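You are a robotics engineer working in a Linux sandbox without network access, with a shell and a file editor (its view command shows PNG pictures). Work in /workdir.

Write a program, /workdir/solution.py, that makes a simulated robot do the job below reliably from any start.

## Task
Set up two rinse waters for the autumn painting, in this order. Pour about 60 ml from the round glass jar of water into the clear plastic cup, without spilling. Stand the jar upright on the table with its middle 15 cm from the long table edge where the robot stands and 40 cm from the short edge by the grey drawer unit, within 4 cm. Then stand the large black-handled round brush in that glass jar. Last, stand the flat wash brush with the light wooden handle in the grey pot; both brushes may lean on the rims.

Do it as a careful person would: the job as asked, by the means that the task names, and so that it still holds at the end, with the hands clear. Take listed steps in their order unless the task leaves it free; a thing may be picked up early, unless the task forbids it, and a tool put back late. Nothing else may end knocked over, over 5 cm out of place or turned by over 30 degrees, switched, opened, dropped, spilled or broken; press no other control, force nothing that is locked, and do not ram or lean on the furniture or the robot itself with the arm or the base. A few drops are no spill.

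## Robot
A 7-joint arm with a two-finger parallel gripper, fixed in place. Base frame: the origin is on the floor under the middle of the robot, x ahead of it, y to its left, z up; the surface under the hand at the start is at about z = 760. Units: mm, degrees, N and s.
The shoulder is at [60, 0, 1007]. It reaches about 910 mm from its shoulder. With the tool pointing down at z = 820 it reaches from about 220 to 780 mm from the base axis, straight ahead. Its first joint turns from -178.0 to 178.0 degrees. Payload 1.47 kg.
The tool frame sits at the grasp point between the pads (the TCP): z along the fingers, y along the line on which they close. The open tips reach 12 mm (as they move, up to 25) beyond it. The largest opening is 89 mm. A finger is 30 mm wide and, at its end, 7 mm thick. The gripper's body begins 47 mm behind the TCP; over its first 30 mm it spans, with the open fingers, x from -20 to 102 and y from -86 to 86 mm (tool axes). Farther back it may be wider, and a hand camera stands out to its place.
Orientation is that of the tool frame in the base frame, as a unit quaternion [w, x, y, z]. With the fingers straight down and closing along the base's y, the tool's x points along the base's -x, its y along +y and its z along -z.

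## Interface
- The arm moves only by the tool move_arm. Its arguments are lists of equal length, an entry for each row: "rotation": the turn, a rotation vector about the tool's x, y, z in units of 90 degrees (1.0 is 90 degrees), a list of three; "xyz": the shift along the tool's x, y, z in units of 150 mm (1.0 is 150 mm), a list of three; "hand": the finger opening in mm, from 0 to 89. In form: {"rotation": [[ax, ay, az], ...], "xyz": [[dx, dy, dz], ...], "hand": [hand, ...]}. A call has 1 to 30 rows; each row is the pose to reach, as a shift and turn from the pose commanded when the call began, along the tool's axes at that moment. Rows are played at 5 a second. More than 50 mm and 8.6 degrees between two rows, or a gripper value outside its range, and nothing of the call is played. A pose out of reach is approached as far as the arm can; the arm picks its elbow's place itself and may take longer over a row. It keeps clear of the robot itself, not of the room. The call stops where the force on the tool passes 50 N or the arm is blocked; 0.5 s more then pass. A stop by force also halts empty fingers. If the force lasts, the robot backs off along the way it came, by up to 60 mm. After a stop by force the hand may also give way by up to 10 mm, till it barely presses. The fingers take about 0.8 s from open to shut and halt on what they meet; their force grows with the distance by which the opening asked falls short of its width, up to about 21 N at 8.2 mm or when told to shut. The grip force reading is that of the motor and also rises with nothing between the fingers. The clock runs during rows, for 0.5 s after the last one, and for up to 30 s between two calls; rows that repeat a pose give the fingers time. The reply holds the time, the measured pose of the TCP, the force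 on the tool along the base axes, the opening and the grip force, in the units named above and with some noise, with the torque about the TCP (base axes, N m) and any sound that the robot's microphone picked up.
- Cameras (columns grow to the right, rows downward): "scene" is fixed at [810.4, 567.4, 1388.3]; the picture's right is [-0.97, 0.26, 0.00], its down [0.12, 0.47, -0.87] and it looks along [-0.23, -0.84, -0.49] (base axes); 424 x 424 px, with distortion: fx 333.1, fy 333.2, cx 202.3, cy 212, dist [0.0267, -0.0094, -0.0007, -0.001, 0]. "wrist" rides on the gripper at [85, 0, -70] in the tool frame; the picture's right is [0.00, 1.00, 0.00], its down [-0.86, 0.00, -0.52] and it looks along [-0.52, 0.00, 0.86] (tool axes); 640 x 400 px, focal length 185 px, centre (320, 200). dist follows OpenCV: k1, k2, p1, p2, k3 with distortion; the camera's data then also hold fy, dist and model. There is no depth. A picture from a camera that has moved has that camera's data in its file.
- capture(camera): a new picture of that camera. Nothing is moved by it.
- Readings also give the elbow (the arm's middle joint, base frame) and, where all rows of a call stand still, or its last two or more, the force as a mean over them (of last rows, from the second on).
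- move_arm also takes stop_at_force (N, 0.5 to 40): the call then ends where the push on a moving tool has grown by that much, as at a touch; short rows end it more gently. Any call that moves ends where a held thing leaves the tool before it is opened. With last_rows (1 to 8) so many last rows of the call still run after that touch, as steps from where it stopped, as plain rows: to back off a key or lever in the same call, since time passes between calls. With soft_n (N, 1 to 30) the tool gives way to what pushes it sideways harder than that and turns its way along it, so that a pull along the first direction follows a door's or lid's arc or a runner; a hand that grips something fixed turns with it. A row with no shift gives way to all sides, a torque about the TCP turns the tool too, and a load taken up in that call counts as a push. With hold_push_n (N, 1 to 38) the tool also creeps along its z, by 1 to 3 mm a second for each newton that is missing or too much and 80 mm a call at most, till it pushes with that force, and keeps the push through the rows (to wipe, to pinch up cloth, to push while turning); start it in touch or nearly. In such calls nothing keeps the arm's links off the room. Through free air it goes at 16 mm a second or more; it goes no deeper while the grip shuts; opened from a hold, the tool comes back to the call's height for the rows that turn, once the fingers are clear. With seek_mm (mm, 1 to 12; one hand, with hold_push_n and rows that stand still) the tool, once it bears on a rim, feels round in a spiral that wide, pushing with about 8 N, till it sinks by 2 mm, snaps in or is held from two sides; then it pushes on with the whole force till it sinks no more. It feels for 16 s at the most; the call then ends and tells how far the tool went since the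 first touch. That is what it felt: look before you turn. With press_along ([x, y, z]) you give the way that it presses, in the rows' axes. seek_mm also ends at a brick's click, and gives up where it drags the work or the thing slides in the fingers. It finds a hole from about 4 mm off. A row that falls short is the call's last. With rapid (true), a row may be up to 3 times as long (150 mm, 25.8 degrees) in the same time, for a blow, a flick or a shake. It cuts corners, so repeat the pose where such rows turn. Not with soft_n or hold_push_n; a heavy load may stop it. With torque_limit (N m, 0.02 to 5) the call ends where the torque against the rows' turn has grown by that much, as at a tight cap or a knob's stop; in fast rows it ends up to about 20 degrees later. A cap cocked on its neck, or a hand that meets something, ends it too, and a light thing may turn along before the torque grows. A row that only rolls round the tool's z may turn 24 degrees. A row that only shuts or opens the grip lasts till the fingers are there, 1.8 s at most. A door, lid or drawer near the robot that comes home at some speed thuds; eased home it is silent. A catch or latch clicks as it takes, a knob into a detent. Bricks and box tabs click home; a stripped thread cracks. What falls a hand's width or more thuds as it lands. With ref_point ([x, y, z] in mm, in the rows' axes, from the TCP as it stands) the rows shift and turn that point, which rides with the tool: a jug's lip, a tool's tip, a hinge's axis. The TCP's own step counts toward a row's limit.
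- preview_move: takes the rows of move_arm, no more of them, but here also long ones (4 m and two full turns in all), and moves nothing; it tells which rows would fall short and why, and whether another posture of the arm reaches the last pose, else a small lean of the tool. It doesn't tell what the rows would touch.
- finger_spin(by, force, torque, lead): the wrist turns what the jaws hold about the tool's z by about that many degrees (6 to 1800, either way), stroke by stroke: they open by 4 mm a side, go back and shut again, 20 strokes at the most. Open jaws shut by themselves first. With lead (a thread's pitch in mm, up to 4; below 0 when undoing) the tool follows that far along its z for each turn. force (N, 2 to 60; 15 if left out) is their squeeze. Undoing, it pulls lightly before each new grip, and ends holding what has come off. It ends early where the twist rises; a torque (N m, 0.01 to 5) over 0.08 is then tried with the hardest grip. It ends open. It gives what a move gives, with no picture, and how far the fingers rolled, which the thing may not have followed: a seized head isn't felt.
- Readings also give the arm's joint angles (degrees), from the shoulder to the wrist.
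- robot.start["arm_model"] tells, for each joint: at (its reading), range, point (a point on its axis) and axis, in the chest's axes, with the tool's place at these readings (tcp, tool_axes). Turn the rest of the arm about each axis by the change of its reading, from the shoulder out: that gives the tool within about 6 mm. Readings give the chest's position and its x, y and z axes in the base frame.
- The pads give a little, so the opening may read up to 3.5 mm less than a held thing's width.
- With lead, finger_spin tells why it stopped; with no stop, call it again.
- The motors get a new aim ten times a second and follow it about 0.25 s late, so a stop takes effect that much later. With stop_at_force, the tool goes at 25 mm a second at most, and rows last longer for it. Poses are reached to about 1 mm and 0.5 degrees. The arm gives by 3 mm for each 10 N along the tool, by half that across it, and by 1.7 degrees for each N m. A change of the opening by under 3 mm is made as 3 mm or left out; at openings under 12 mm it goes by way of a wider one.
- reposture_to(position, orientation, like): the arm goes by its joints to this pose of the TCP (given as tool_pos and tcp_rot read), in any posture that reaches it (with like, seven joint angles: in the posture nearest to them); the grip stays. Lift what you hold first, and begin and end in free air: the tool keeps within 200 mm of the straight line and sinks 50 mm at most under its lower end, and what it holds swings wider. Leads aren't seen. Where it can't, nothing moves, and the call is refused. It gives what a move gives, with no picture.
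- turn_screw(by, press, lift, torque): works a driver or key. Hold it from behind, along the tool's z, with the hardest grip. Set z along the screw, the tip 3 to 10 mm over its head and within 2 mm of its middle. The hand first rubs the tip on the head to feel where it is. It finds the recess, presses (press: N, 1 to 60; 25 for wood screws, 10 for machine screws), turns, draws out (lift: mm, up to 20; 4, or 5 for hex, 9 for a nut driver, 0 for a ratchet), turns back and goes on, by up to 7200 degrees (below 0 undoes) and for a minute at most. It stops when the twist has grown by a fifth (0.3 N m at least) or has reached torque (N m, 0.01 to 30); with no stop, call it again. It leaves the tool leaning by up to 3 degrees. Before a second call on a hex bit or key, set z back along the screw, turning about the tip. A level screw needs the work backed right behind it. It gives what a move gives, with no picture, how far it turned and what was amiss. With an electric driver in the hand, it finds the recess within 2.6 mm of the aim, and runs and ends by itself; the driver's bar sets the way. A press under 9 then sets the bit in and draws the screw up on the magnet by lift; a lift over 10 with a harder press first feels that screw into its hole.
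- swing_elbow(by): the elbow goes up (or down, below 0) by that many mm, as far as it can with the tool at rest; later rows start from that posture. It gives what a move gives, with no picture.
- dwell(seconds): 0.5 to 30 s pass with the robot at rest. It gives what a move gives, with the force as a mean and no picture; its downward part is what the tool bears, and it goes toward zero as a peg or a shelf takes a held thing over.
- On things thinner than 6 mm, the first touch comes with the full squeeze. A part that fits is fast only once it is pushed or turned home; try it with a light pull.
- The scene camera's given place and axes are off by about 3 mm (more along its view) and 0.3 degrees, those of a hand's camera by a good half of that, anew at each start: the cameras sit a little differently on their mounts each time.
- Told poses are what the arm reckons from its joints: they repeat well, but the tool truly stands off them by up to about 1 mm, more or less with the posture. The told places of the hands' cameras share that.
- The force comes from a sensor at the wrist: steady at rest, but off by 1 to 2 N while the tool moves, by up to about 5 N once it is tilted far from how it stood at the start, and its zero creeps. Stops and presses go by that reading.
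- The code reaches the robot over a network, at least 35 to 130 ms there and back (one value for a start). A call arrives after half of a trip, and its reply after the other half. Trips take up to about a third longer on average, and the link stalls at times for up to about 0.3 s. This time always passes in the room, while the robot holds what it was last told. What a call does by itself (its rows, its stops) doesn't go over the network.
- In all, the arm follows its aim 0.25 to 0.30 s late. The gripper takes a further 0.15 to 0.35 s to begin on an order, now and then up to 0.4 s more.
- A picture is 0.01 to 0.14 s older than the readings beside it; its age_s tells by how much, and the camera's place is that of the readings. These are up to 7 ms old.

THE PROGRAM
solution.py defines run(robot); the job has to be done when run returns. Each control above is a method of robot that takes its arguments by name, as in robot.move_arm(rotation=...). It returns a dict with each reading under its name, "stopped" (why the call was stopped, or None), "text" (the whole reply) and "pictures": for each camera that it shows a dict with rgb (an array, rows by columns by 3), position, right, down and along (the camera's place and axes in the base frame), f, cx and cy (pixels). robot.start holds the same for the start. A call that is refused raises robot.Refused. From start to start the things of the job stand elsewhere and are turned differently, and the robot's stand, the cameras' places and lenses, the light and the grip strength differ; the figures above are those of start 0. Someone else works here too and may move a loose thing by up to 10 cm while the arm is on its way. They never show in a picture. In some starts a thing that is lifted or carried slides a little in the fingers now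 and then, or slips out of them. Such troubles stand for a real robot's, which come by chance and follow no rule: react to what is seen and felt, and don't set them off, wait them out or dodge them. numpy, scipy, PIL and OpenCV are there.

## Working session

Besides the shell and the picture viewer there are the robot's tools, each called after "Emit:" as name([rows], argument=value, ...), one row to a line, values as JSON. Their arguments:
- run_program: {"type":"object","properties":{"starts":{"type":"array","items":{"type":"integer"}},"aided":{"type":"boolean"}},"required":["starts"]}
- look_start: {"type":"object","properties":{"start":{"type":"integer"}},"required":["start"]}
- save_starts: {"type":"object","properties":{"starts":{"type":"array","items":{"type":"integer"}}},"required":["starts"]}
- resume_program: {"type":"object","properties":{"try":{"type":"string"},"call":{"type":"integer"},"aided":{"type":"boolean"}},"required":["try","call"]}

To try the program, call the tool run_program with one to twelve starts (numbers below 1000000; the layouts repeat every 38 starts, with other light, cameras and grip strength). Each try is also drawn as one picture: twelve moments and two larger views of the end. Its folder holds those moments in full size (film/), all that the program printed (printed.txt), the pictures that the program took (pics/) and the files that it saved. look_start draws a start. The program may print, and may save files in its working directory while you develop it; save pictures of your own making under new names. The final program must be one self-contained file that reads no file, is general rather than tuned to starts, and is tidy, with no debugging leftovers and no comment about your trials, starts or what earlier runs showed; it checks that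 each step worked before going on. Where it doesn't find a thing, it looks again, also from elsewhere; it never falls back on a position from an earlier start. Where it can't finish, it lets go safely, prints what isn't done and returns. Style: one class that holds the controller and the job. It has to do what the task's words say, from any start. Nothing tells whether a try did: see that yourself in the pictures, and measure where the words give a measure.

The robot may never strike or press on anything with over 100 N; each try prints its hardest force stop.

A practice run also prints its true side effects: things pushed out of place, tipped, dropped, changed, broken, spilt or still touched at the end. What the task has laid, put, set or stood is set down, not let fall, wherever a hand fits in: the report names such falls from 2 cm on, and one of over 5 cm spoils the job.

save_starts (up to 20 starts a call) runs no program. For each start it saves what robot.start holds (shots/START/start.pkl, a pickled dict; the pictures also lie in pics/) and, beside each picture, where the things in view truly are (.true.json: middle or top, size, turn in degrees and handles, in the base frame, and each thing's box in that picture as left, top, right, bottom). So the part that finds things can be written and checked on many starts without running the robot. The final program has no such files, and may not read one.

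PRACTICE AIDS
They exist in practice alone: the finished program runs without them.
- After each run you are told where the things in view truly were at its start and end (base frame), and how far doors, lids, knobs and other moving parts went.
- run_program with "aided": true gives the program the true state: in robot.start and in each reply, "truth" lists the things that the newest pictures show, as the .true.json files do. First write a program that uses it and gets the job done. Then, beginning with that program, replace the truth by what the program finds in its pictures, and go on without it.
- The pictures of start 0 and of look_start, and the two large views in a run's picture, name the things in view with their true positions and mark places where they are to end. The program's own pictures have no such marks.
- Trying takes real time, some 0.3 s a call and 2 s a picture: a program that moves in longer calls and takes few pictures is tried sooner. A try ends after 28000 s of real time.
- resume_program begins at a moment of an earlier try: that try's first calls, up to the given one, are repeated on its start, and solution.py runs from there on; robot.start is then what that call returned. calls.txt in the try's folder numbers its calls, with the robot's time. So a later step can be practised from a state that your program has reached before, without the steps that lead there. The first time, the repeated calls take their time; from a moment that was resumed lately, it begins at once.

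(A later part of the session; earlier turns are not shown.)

View /workdir/m.png

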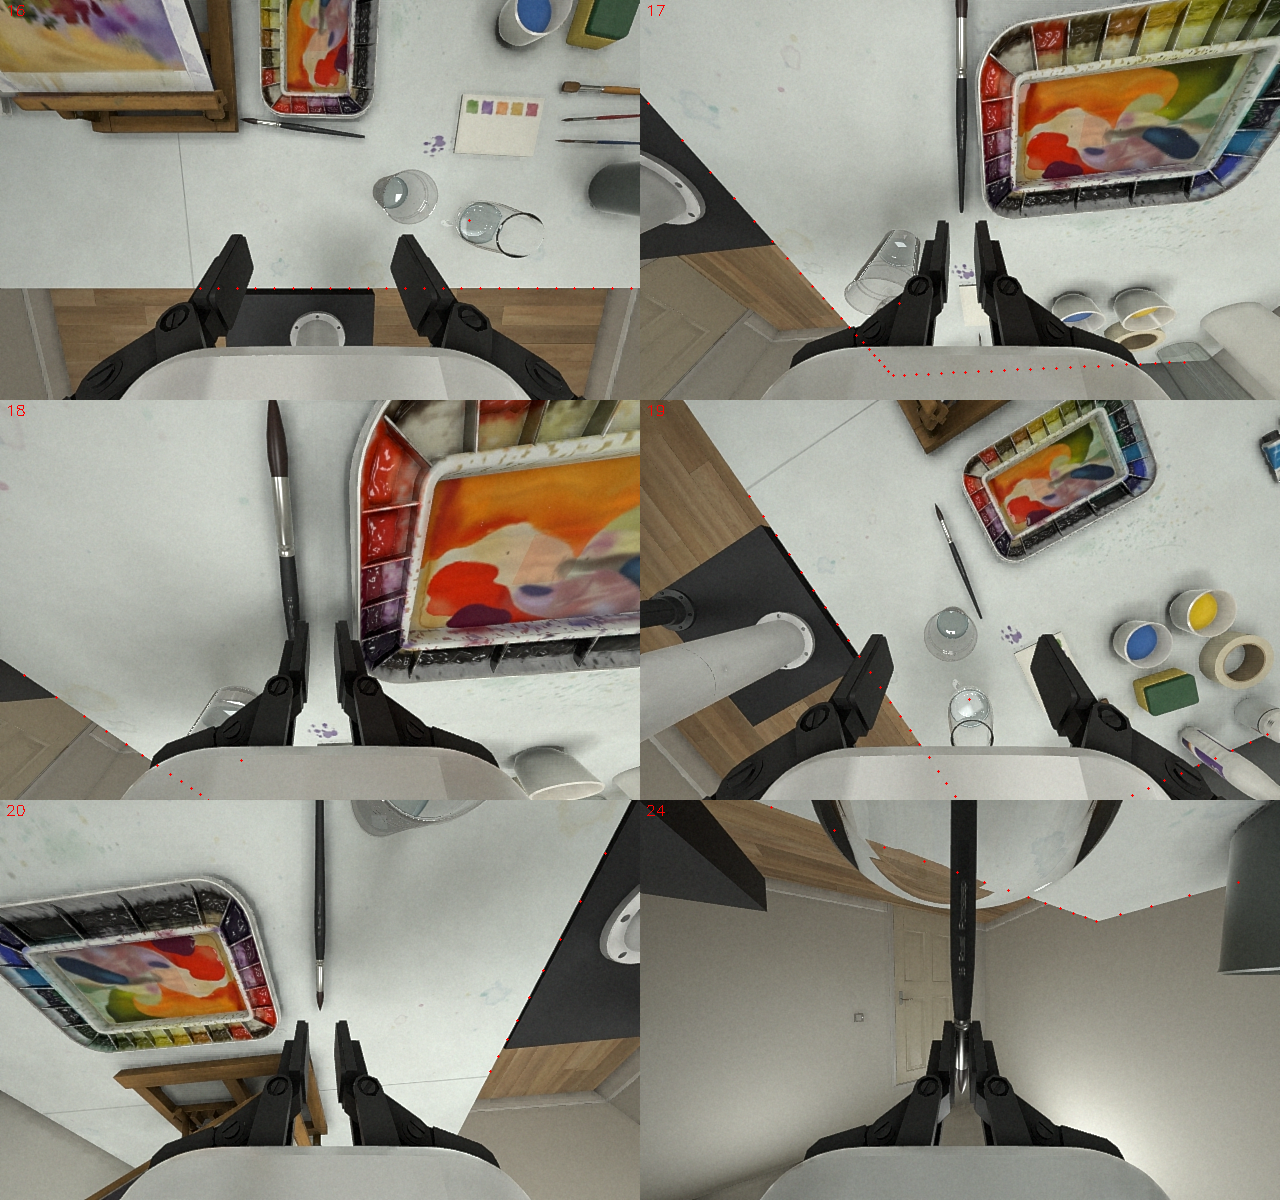

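View /workdir/m2.png

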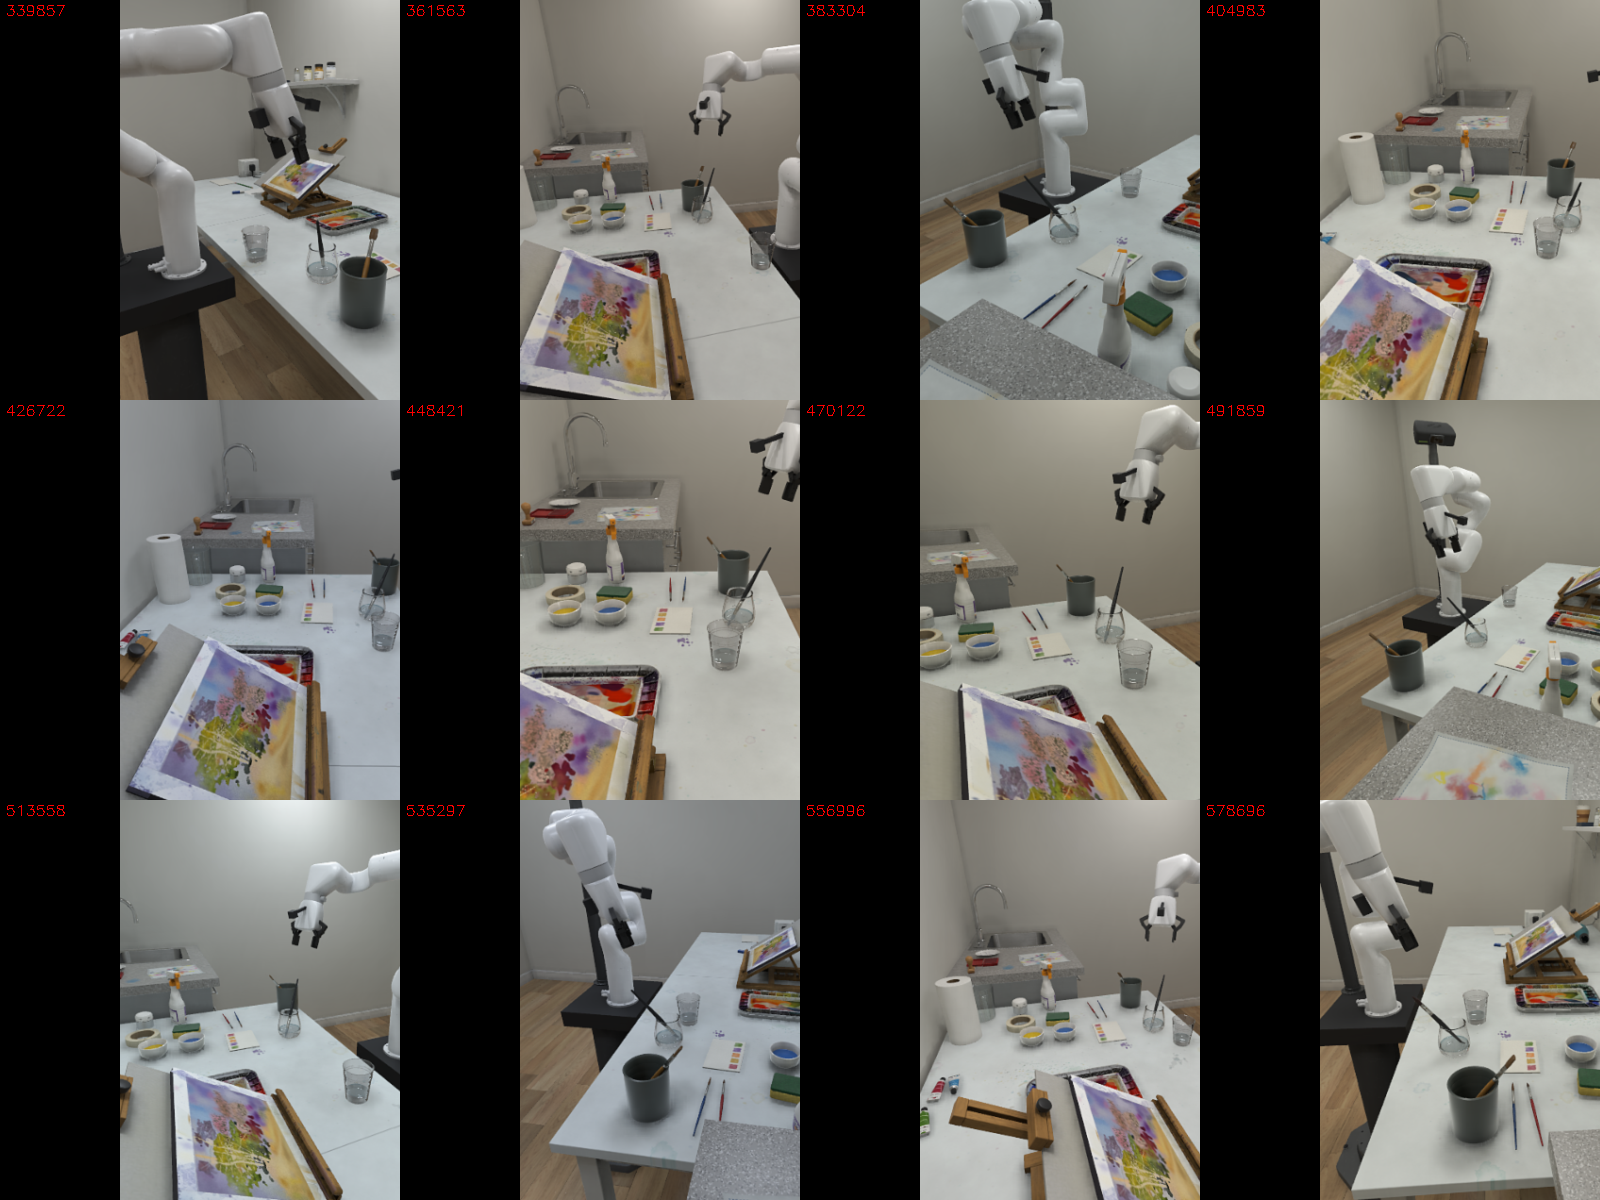

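View /workdir/m3.png

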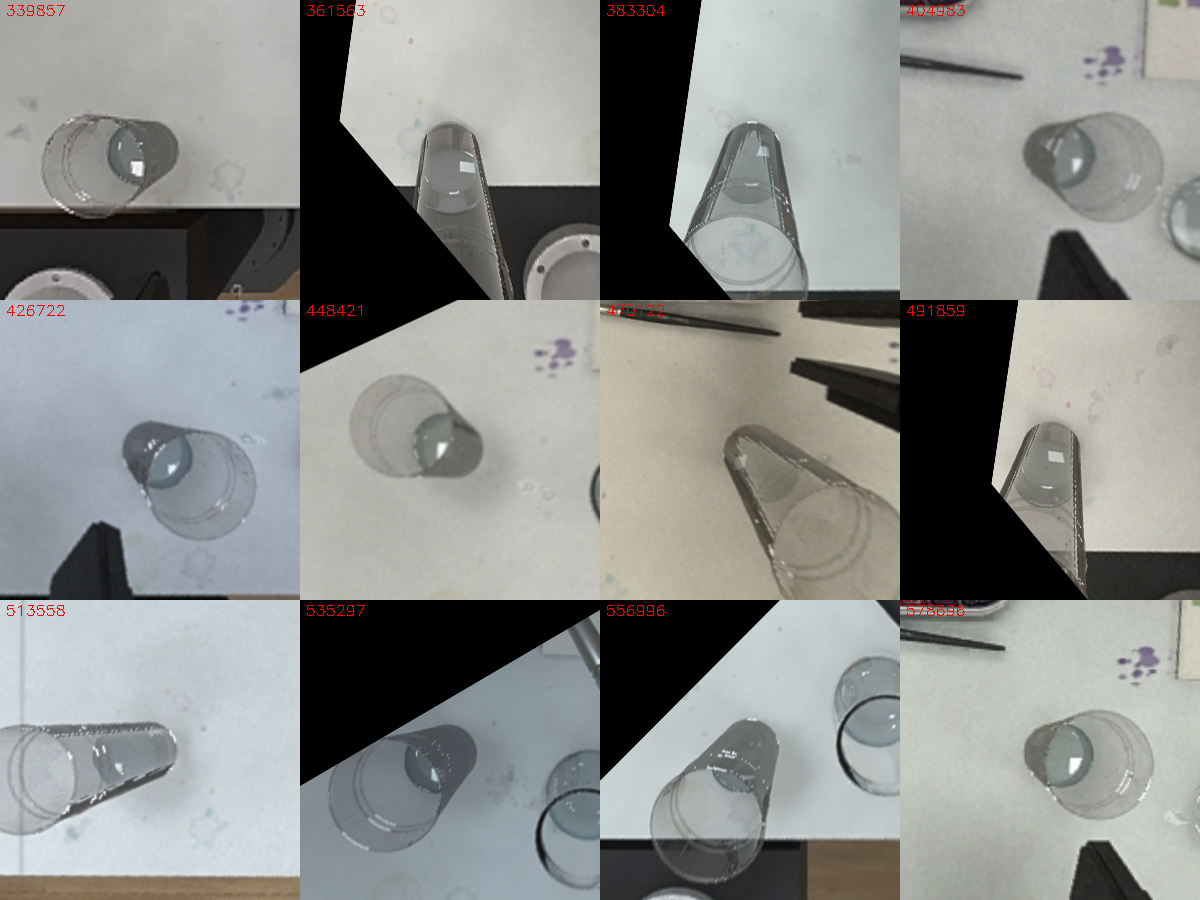

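Emit:
run_program(starts=[600433,622136,643838,665575,687274,708974,730711,752410,774109,795847,817546,839245])

```text
start 600433: the program ran to its end; ended at 351 s after 131 calls; force stops 0; side effects: water jar tipped; spilled 26 ml or g; water jar was dropped, not set down; something was spilt; picture: runs/038_start600433/film.png
truly, at the start (base frame, mm): glass water jar middle [771.0, -171.0, 808.0], turned 94.0 degrees; clear plastic cup middle [379.0, -113.0, 808.0], turned -173.0 degrees; painting table front top [325.0, 230.0, 760.0], turned -90.0 degrees; large round brush middle [517.0, 75.0, 766.0], turned 82.0 degrees; flat wash brush middle [580.0, -500.0, 766.0], turned 86.0 degrees; grey brush pot middle [373.0, -571.0, 820.0], turned 161.0 degrees
truly, at the end (base frame, mm): glass water jar middle [756.0, -235.0, 812.0], turned 98.0 degrees; clear plastic cup middle [379.0, -113.0, 808.0], turned -173.0 degrees; painting table front top [325.0, 230.0, 760.0], turned -90.0 degrees; large round brush middle [517.0, 75.0, 766.0], turned 82.0 degrees; flat wash brush middle [580.0, -500.0, 766.0], turned 86.0 degrees; grey brush pot middle [373.0, -571.0, 820.0], turned 161.0 degrees; blue wash dish middle [688.0, -302.0, 781.0], turned -91.0 degrees; colour swatch panel middle [520.0, -290.0, 762.0], turned -93.0 degrees; yellow wash dish middle [811.0, -301.0, 781.0], turned -90.0 degrees; sponge middle [700.0, -430.0, 776.0]; water spray bottle trigger middle [709.0, -551.0, 940.0], turned to -0.0 degrees (shut 0.0, open 20.0); fine round brush middle [535.0, -500.0, 763.0], turned 93.0 degrees; paint palette middle [688.0, 44.0, 771.0], turned -91.0 degrees; mixing tray middle [682.0, 47.0, 771.0], turned -91.0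 degrees; rigger brush middle [490.0, -500.0, 763.0], turned 88.0 degrees; water spray bottle middle [720.0, -580.0, 872.0], turned -70.0 degrees
truly, parts that move: water spray bottle trigger turns from 0 (shut) to 20 (open) degrees: -0 at the start, -0 to -0 on the way, -0 at the end; easel frame turns from 33 (shut) to 60 (open) degrees: 33.2 at the start, 33.2 to 33.2 on the way, 33.2 at the end; easel prop turns from 0 (shut) to -30 (open) degrees: 0.2 at the start, 0.2 to 0.2 on the way, 0.2 at the end; easel top clamp slides from 0 (shut) to 85 (open) mm: -0 at the start, -0 to -0 on the way, -0 at the end; dial turns from 0 (shut) to 355 (open) degrees: 0 at the start, 0 to 0 on the way, 0 at the end
Setback: the jar left the fingers
Setback: the jar was not found
Setback: the jar was not found
Setback: the jar was not found
Setback: the jar was not found
Setback: the jar was not found
Setback: the jar was not found
Setback: the jar is not where it was
Not done: pour about 60 ml into the cup; stand the jar at its place; stand the round brush in the jar; stand the flat brush in the pot; see that the jar and the round brush still stand

start 622136: the program ran to its end; ended at 250 s after 126 calls; force stops 0; side effects: none; picture: runs/038_start622136/film.png
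truly, at the start (base frame, mm): glass water jar middle [943.0, 16.0, 808.0], turned 151.0 degrees; clear plastic cup middle [377.0, -277.0, 808.0], turned -123.0 degrees; painting table front top [325.0, 80.0, 760.0], turned -90.0 degrees; large round brush middle [517.0, -75.0, 766.0], turned 82.0 degrees; flat wash brush middle [580.0, -650.0, 766.0], turned 86.0 degrees; grey brush pot middle [328.0, -712.0, 820.0], turned 7.0 degrees; autumn painting middle [648.0, 197.0, 898.0], turned -90.0 degrees; easel frame middle [654.0, 184.0, 887.0], turned to 33.2 degrees (shut 33.0, open 60.0); grey drawing board middle [678.0, 251.0, 908.0], turned -90.0 degrees
truly, at the end (base frame, mm): glass water jar middle [341.0, -409.0, 808.0], turned 143.0 degrees; clear plastic cup middle [377.0, -277.0, 808.0], turned -123.0 degrees; painting table front top [325.0, 80.0, 760.0], turned -90.0 degrees; large round brush middle [314.0, -425.0, 866.0], turned 31.0 degrees; flat wash brush middle [611.0, -612.0, 766.0], turned 86.0 degrees; grey brush pot middle [328.0, -712.0, 820.0], turned 7.0 degrees; colour swatch panel middle [520.0, -440.0, 762.0], turned -93.0 degrees; blue wash dish middle [690.0, -450.0, 781.0], turned -90.0 degrees; water spray bottle trigger middle [709.0, -701.0, 940.0], turned to -0.0 degrees (shut 0.0, open 20.0); fine round brush middle [535.0, -650.0, 763.0], turned 93.0 degrees; rigger brush middle [490.0, -650.0, 763.0], turned 88.0 degrees; sponge middle [700.0, -580.0, 776.0]; yellow wash dish middle [810.0, -450.0, 781.0], turned -90.0 degrees; water spray bottle middle [720.0, -730.0, 872.0], turned -70.0 degrees
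truly, parts that move: easel frame turns from 33 (shut) to 60 (open) degrees: 33.2 at the start, 33.2 to 33.2 on the way, 33.2 at the end; easel top clamp slides from 0 (shut) to 85 (open) mm: -0 at the start, -0 to -0 on the way, -0 at the end; easel prop turns from 0 (shut) to -30 (open) degrees: 0.2 at the start, 0.2 to 0.2 on the way, 0.2 at the end; water spray bottle trigger turns from 0 (shut) to 20 (open) degrees: -0 at the start, -0 to -0 on the way, -0 at the end; dial turns from 0 (shut) to 355 (open) degrees: 0 at the start, 0 to 0 on the way, 0 at the end
Setback: the jar did not come to stand on the table
Setback: the flat brush is not where it was
Setback: no clear way was found
Setback: no clear way was found
Setback: no clear way was found
Setback: no clear way was found
Setback: no clear way was found
Setback: no clear way was found
Setback: no clear way was found
Not done: stand the flat brush in the pot; see that the jar and the round brush still stand

start 643838: the program ran to its end; ended at 242 s after 111 calls; force stops 0; side effects: none; picture: runs/038_start643838/film.png
truly, at the start (base frame, mm): glass water jar middle [742.0, -187.0, 808.0], turned -79.0 degrees; clear plastic cup middle [263.0, -94.0, 808.0], turned 163.0 degrees; painting table front top [325.0, 180.0, 760.0], turned -90.0 degrees; large round brush middle [517.0, 25.0, 766.0], turned 82.0 degrees; flat wash brush middle [580.0, -550.0, 766.0], turned 86.0 degrees; grey brush pot middle [392.0, -618.0, 820.0], turned 138.0 degrees
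truly, at the end (base frame, mm): glass water jar middle [342.0, -306.0, 808.0], turned 180.0 degrees; clear plastic cup middle [263.0, -94.0, 808.0], turned 163.0 degrees; painting table front top [325.0, 180.0, 760.0], turned -90.0 degrees; large round brush middle [321.0, -330.0, 865.0], turned 47.0 degrees; flat wash brush middle [415.0, -620.0, 854.0], turned 1.0 degrees; grey brush pot middle [395.0, -621.0, 820.0], turned 142.0 degrees; colour swatch panel middle [520.0, -340.0, 762.0], turned -93.0 degrees
truly, parts that move: water spray bottle trigger turns from 0 (shut) to 20 (open) degrees: -0 at the start, -0 to -0 on the way, -0 at the end; dial turns from 0 (shut) to 355 (open) degrees: 0 at the start, 0 to 0 on the way, 0 at the end; easel frame turns from 33 (shut) to 60 (open) degrees: 33.2 at the start, 33.2 to 33.2 on the way, 33.2 at the end
Done, with about 61 ml in the cup.

start 665575: the program ran to its end; ended at 233 s after 109 calls; force stops 0; side effects: none; picture: runs/038_start665575/film.png
truly, at the start (base frame, mm): glass water jar middle [903.0, -209.0, 808.0], turned 34.0 degrees; clear plastic cup middle [356.0, 127.0, 808.0], turned -164.0 degrees; painting table front top [325.0, 180.0, 760.0], turned -90.0 degrees; large round brush middle [517.0, 25.0, 766.0], turned 82.0 degrees; flat wash brush middle [580.0, -550.0, 766.0], turned 86.0 degrees; grey brush pot middle [338.0, -617.0, 820.0], turned 163.0 degrees
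truly, at the end (base frame, mm): glass water jar middle [339.0, -311.0, 808.0], turned 109.0 degrees; clear plastic cup middle [356.0, 127.0, 808.0], turned -164.0 degrees; painting table front top [325.0, 180.0, 760.0], turned -90.0 degrees; large round brush middle [316.0, -332.0, 866.0], turned 46.0 degrees; flat wash brush middle [358.0, -623.0, 854.0], turned -15.0 degrees; grey brush pot middle [338.0, -617.0, 820.0], turned 163.0 degrees; colour swatch panel middle [520.0, -340.0, 762.0], turned -93.0 degrees
truly, parts that move: water spray bottle trigger turns from 0 (shut) to 20 (open) degrees: -0 at the start, -0 to -0 on the way, -0 at the end; easel frame turns from 33 (shut) to 60 (open) degrees: 33.2 at the start, 33.2 to 33.2 on the way, 33.2 at the end; easel top clamp slides from 0 (shut) to 85 (open) mm: -0 at the start, -0 to -0 on the way, -0 at the end; dial turns from 0 (shut) to 355 (open) degrees: 0 at the start, 0 to 0 on the way, 0 at the end
Done, with about 60 ml in the cup.

start 687274: the program ran to its end; ended at 226 s after 109 calls; force stops 0; side effects: none; picture: runs/038_start687274/film.png
truly, at the start (base frame, mm): glass water jar middle [906.0, 79.0, 808.0], turned 134.0 degrees; clear plastic cup middle [254.0, 140.0, 808.0], turned -4.0 degrees; painting table front top [325.0, 480.0, 760.0], turned -90.0 degrees; large round brush middle [517.0, 325.0, 766.0], turned 82.0 degrees; flat wash brush middle [585.0, -321.0, 766.0], turned 80.0 degrees; grey brush pot middle [356.0, -293.0, 820.0], turned -161.0 degrees; water spray bottle trigger middle [709.0, -301.0, 940.0], turned to -0.0 degrees (shut 0.0, open 20.0); rigger brush middle [490.0, -250.0, 763.0], turned 88.0 degrees; fine round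 brush middle [535.0, -250.0, 763.0], turned 93.0 degrees; water spray bottle middle [720.0, -330.0, 872.0], turned -70.0 degrees
truly, at the end (base frame, mm): glass water jar middle [340.0, -7.0, 808.0], turned 3.0 degrees; clear plastic cup middle [254.0, 140.0, 808.0], turned -4.0 degrees; painting table front top [325.0, 480.0, 760.0], turned -90.0 degrees; large round brush middle [333.0, -38.0, 865.0], turned 76.0 degrees; flat wash brush middle [367.0, -276.0, 854.0], turned 60.0 degrees; grey brush pot middle [356.0, -293.0, 820.0], turned -162.0 degrees; colour swatch panel middle [520.0, -40.0, 762.0], turned -93.0 degrees
truly, parts that move: water spray bottle trigger turns from 0 (shut) to 20 (open) degrees: -0 at the start, -0 to -0 on the way, -0 at the end; easel frame turns from 33 (shut) to 60 (open) degrees: 33.2 at the start, 33.2 to 33.2 on the way, 33.2 at the end; easel top clamp slides from 0 (shut) to 85 (open) mm: -0 at the start, -0 to -0 on the way, -0 at the end; dial turns from 0 (shut) to 355 (open) degrees: 0 at the start, 0 to 0 on the way, 0 at the end
Done, with about 59 ml in the cup.

start 708974: the program ran to its end; ended at 274 s after 143 calls; force stops 0; side effects: none; picture: runs/038_start708974/film.png
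truly, at the start (base frame, mm): glass water jar middle [893.0, -27.0, 808.0], turned -162.0 degrees; clear plastic cup middle [414.0, 295.0, 808.0], turned -34.0 degrees; painting table front top [325.0, 380.0, 760.0], turned -90.0 degrees; large round brush middle [517.0, 225.0, 766.0], turned 82.0 degrees; flat wash brush middle [580.0, -350.0, 766.0], turned 86.0 degrees; grey brush pot middle [317.0, -384.0, 820.0], turned 169.0 degrees; colour swatch panel middle [520.0, -140.0, 762.0], turned -93.0 degrees
truly, at the end (base frame, mm): glass water jar middle [343.0, -107.0, 808.0], turned 83.0 degrees; clear plastic cup middle [414.0, 295.0, 808.0], turned -34.0 degrees; painting table front top [325.0, 380.0, 760.0], turned -90.0 degrees; large round brush middle [327.0, -134.0, 865.0], turned 60.0 degrees; flat wash brush middle [332.0, -370.0, 854.0], turned 42.0 degrees; grey brush pot middle [318.0, -384.0, 820.0], turned 170.0 degrees; colour swatch panel middle [520.0, -140.0, 762.0], turned -93.0 degrees; rigger brush middle [490.0, -350.0, 763.0], turned 88.0 degrees; fine round brush middle [535.0, -350.0, 763.0], turned 93.0 degrees
truly, parts that move: easel frame turns from 33 (shut) to 60 (open) degrees: 33.2 at the start, 33.2 to 33.2 on the way, 33.2 at the end; easel top clamp slides from 0 (shut) to 85 (open) mm: -0 at the start, -0 to -0 on the way, -0 at the end; water spray bottle trigger turns from 0 (shut) to 20 (open) degrees: -0 at the start, -0 to -0 on the way, -0 at the end; dial turns from 0 (shut) to 355 (open) degrees: 0 at the start, 0 to 0 on the way, 0 at the end
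Setback: the flat brush is not where it was
Setback: the flat brush left the fingers
Done, with about 64 ml in the cup.

start 730711: the program ran to its end; ended at 320 s after 165 calls; force stops 0; side effects: none; picture: runs/038_start730711/film.png
truly, at the start (base frame, mm): glass water jar middle [944.0, -21.0, 808.0], turned -166.0 degrees; clear plastic cup middle [351.0, -147.0, 808.0], turned 122.0 degrees; painting table front top [325.0, 80.0, 760.0], turned -90.0 degrees; large round brush middle [517.0, -75.0, 766.0], turned 82.0 degrees; flat wash brush middle [580.0, -650.0, 766.0], turned 86.0 degrees; grey brush pot middle [325.0, -689.0, 820.0], turned -67.0 degrees
truly, at the end (base frame, mm): glass water jar middle [339.0, -403.0, 808.0], turned 167.0 degrees; clear plastic cup middle [351.0, -147.0, 808.0], turned 122.0 degrees; painting table front top [325.0, 80.0, 760.0], turned -90.0 degrees; large round brush middle [325.0, -431.0, 865.0], turned 61.0 degrees; flat wash brush middle [344.0, -695.0, 854.0], turned -15.0 degrees; grey brush pot middle [325.0, -689.0, 820.0], turned -67.0 degrees; colour swatch panel middle [520.0, -440.0, 762.0], turned -93.0 degrees
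truly, parts that move: easel top clamp slides from 0 (shut) to 85 (open) mm: -0 at the start, -0 to -0 on the way, -0 at the end; easel frame turns from 33 (shut) to 60 (open) degrees: 33.2 at the start, 33.2 to 33.2 on the way, 33.2 at the end; easel prop turns from 0 (shut) to -30 (open) degrees: 0.2 at the start, 0.2 to 0.2 on the way, 0.2 at the end; water spray bottle trigger turns from 0 (shut) to 20 (open) degrees: -0 at the start, -0 to -0 on the way, -0 at the end; dial turns from 0 (shut) to 355 (open) degrees: 0 at the start, 0 to 0 on the way, 0 at the end
Setback: the round brush left the fingers
Setback: no clear way was found
Setback: the flat brush left the fingers
Done, with about 55 ml in the cup.

start 752410: the program ran to its end; ended at 450 s after 193 calls; force stops 0; side effects: none; picture: runs/038_start752410/film.png
truly, at the start (base frame, mm): glass water jar middle [958.0, -8.0, 808.0], turned -129.0 degrees; clear plastic cup middle [318.0, 10.0, 808.0], turned 72.0 degrees; painting table front top [325.0, 180.0, 760.0], turned -90.0 degrees; large round brush middle [517.0, 25.0, 766.0], turned 82.0 degrees; flat wash brush middle [580.0, -550.0, 766.0], turned 86.0 degrees; grey brush pot middle [366.0, -608.0, 820.0], turned 11.0 degrees
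truly, at the end (base frame, mm): glass water jar middle [339.0, -310.0, 808.0], turned -41.0 degrees; clear plastic cup middle [318.0, 10.0, 808.0], turned 72.0 degrees; painting table front top [325.0, 180.0, 760.0], turned -90.0 degrees; large round brush middle [316.0, -331.0, 866.0], turned 45.0 degrees; flat wash brush middle [387.0, -608.0, 854.0], turned -1.0 degrees; grey brush pot middle [367.0, -609.0, 820.0], turned 12.0 degrees; colour swatch panel middle [520.0, -340.0, 762.0], turned -93.0 degrees
truly, parts that move: easel top clamp slides from 0 (shut) to 85 (open) mm: -0 at the start, -0 to -0 on the way, -0 at the end; easel frame turns from 33 (shut) to 60 (open) degrees: 33.2 at the start, 33.2 to 33.2 on the way, 33.2 at the end; easel prop turns from 0 (shut) to -30 (open) degrees: 0.2 at the start, 0.2 to 0.2 on the way, 0.2 at the end; water spray bottle trigger turns from 0 (shut) to 20 (open) degrees: -0 at the start, -0 to -0 on the way, -0 at the end; dial turns from 0 (shut) to 355 (open) degrees: 0 at the start, 0 to 0 on the way, 0 at the end
Setback: the jar left the fingers
Setback: the jar slid too far in the fingers
Setback: the jar left the fingers
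Done, with about 59 ml in the cup.

start 774109: the program ran to its end; ended at 262 s after 120 calls; force stops 0; side effects: none; picture: runs/038_start774109/film.png
truly, at the start (base frame, mm): glass water jar middle [915.0, -173.0, 808.0], turned 130.0 degrees; clear plastic cup middle [295.0, 102.0, 808.0], turned -99.0 degrees; painting table front top [325.0, 230.0, 760.0], turned -90.0 degrees; large round brush middle [517.0, 75.0, 766.0], turned 82.0 degrees; flat wash brush middle [597.0, -476.0, 766.0], turned -89.0 degrees; grey brush pot middle [271.0, -529.0, 820.0], turned 37.0 degrees
truly, at the end (base frame, mm): glass water jar middle [338.0, -262.0, 808.0], turned 36.0 degrees; clear plastic cup middle [295.0, 102.0, 808.0], turned -99.0 degrees; painting table front top [325.0, 230.0, 760.0], turned -90.0 degrees; large round brush middle [314.0, -283.0, 866.0], turned 43.0 degrees; flat wash brush middle [248.0, -547.0, 861.0], turned 43.0 degrees; grey brush pot middle [271.0, -529.0, 820.0], turned 37.0 degrees; colour swatch panel middle [520.0, -290.0, 762.0], turned -93.0 degrees
truly, parts that move: water spray bottle trigger turns from 0 (shut) to 20 (open) degrees: -0 at the start, -0 to -0 on the way, -0 at the end; easel frame turns from 33 (shut) to 60 (open) degrees: 33.2 at the start, 33.2 to 33.2 on the way, 33.2 at the end; easel top clamp slides from 0 (shut) to 85 (open) mm: -0 at the start, -0 to -0 on the way, -0 at the end; easel prop turns from 0 (shut) to -30 (open) degrees: 0.2 at the start, 0.2 to 0.2 on the way, 0.2 at the end; dial turns from 0 (shut) to 355 (open) degrees: 0 at the start, 0 to 0 on the way, 0 at the end
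Setback: the round brush is not where it was
Done, with about 60 ml in the cup.

start 795847: the program ran to its end; ended at 230 s after 108 calls; force stops 0; side effects: none; picture: runs/038_start795847/film.png
truly, at the start (base frame, mm): glass water jar middle [940.0, -112.0, 808.0], turned 38.0 degrees; clear plastic cup middle [389.0, -190.0, 808.0], turned -2.0 degrees; painting table front top [325.0, 180.0, 760.0], turned -90.0 degrees; large round brush middle [517.0, 25.0, 766.0], turned 82.0 degrees; flat wash brush middle [447.0, -696.0, 766.0], turned -1.0 degrees; grey brush pot middle [242.0, -613.0, 820.0], turned -80.0 degrees; colour swatch panel middle [520.0, -340.0, 762.0], turned -93.0 degrees
truly, at the end (base frame, mm): glass water jar middle [347.0, -298.0, 808.0], turned 99.0 degrees; clear plastic cup middle [389.0, -190.0, 808.0], turned -2.0 degrees; painting table front top [325.0, 180.0, 760.0], turned -90.0 degrees; large round brush middle [318.0, -312.0, 866.0], turned 30.0 degrees; flat wash brush middle [222.0, -635.0, 861.0], turned 46.0 degrees; grey brush pot middle [242.0, -613.0, 820.0], turned -80.0 degrees; colour swatch panel middle [520.0, -340.0, 762.0], turned -93.0 degrees
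truly, parts that move: easel top clamp slides from 0 (shut) to 85 (open) mm: -0 at the start, -0 to -0 on the way, -0 at the end; easel frame turns from 33 (shut) to 60 (open) degrees: 33.2 at the start, 33.2 to 33.2 on the way, 33.2 at the end; water spray bottle trigger turns from 0 (shut) to 20 (open) degrees: -0 at the start, -0 to -0 on the way, -0 at the end
Done, with about 61 ml in the cup.

start 817546: the program ran to its end; ended at 233 s after 109 calls; force stops 0; side effects: none; picture: runs/038_start817546/film.png
truly, at the start (base frame, mm): glass water jar middle [929.0, -89.0, 808.0], turned 60.0 degrees; clear plastic cup middle [366.0, 65.0, 808.0], turned 59.0 degrees; painting table front top [325.0, 180.0, 760.0], turned -90.0 degrees; large round brush middle [517.0, 25.0, 766.0], turned 82.0 degrees; flat wash brush middle [566.0, -575.0, 766.0], turned 89.0 degrees; grey brush pot middle [338.0, -551.0, 820.0], turned -77.0 degrees; autumn painting middle [648.0, 297.0, 898.0], turned -90.0 degrees; easel frame middle [654.0, 284.0, 887.0], turned to 33.2 degrees (shut 33.0, open 60.0); grey drawing board middle [678.0, 351.0, 908.0], turned -90.0 degrees
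truly, at the end (base frame, mm): glass water jar middle [341.0, -310.0, 808.0], turned 125.0 degrees; clear plastic cup middle [366.0, 65.0, 808.0], turned 59.0 degrees; painting table front top [325.0, 180.0, 760.0], turned -90.0 degrees; large round brush middle [319.0, -332.0, 865.0], turned 46.0 degrees; flat wash brush middle [360.0, -551.0, 854.0], turned 1.0 degrees; grey brush pot middle [340.0, -551.0, 820.0], turned -77.0 degrees; colour swatch panel middle [520.0, -340.0, 762.0], turned -93.0 degrees
truly, parts that move: easel frame turns from 33 (shut) to 60 (open) degrees: 33.2 at the start, 33.2 to 33.2 on the way, 33.2 at the end; easel top clamp slides from 0 (shut) to 85 (open) mm: -0 at the start, -0 to -0 on the way, -0 at the end; easel prop turns from 0 (shut) to -30 (open) degrees: 0.2 at the start, 0.2 to 0.2 on the way, 0.2 at the end; water spray bottle trigger turns from 0 (shut) to 20 (open) degrees: -0 at the start, -0 to -0 on the way, -0 at the end; dial turns from 0 (shut) to 355 (open) degrees: 0 at the start, 0 to 0 on the way, 0 at the end
Done, with about 59 ml in the cup.

start 839245: the program ran to its end; ended at 272 s after 137 calls; force stops 0; side effects: none; picture: runs/038_start839245/film.png
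truly, at the start (base frame, mm): glass water jar middle [716.0, -281.0, 808.0], turned 79.0 degrees; clear plastic cup middle [242.0, -175.0, 808.0], turned 65.0 degrees; painting table front top [325.0, 130.0, 760.0], turned -90.0 degrees; large round brush middle [517.0, -25.0, 766.0], turned 82.0 degrees; flat wash brush middle [580.0, -600.0, 766.0], turned 86.0 degrees; grey brush pot middle [325.0, -563.0, 820.0], turned -121.0 degrees
truly, at the end (base frame, mm): glass water jar middle [339.0, -357.0, 808.0], turned -1.0 degrees; clear plastic cup middle [242.0, -175.0, 808.0], turned 65.0 degrees; painting table front top [325.0, 130.0, 760.0], turned -90.0 degrees; large round brush middle [318.0, -381.0, 865.0], turned 47.0 degrees; flat wash brush middle [314.0, -580.0, 854.0], turned -120.0 degrees; grey brush pot middle [325.0, -563.0, 820.0], turned -121.0 degrees; colour swatch panel middle [521.0, -391.0, 762.0], turned -93.0 degrees
truly, parts that move: water spray bottle trigger turns from 0 (shut) to 20 (open) degrees: -0 at the start, -0 to -0 on the way, -0 at the end; easel frame turns from 33 (shut) to 60 (open) degrees: 33.2 at the start, 33.2 to 33.2 on the way, 33.2 at the end; easel top clamp slides from 0 (shut) to 85 (open) mm: -0 at the start, -0 to -0 on the way, -0 at the end; easel prop turns from 0 (shut) to -30 (open) degrees: 0.2 at the start, 0.2 to 0.2 on the way, 0.2 at the end; dial turns from 0 (shut) to 355 (open) degrees: 0 at the start, 0 to 0 on the way, 0 at the end
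Setback: the round brush is not where it was
Setback: the flat brush left the fingers
Done, with about 58 ml in the cup.
```

```bash
cd /workdir; cmp dev/main.py solution.py && echo same; ls; ls dev; ls -d */038* 2>/dev/null | head -20
```

```text
same
dev
m.png
m2.png
m3.png
m_scene.png
m_wrist.png
pics
runs
shots
solution.py
start0
__pycache__
aided.py
allfake.sh
base.py
calls.py
chk.py
exp.py
fake.py
iktest.py
kin.py
lay.py
lg.py
main.py
main_022.py
main_023.py
main_024.py
main_031.py
main_033.py
main_034.py
main_old.py
main_v1.py
main_v2.py
main_v3.py
main_v4.py
mont.py
ortho.py
replay.py
rp.py
shape.pkl
shape.py
summ.sh
t.py
t10.py
t11.py
t12.py
t13.py
t14.py
t15.py
t16.py
t17.py
t18.py
t19.py
t2.py
t20.py
t21.py
t22.py
t23.py
t24.py
t25.py
t26.py
t27.py
t28.py
t29.py
t3.py
t30.py
t31.py
t32.py
t33.py
t34.py
t35.py
t36.py
t37.py
t38.py
t39.py
t4.py
t5.py
t6.py
t7.py
t8.py
t9.py
vis.py
runs/038_start600433
runs/038_start622136
runs/038_start643838
runs/038_start665575
runs/038_start687274
runs/038_start708974
runs/038_start730711
runs/038_start752410
runs/038_start774109
runs/038_start795847
runs/038_start817546
runs/038_start839245
```

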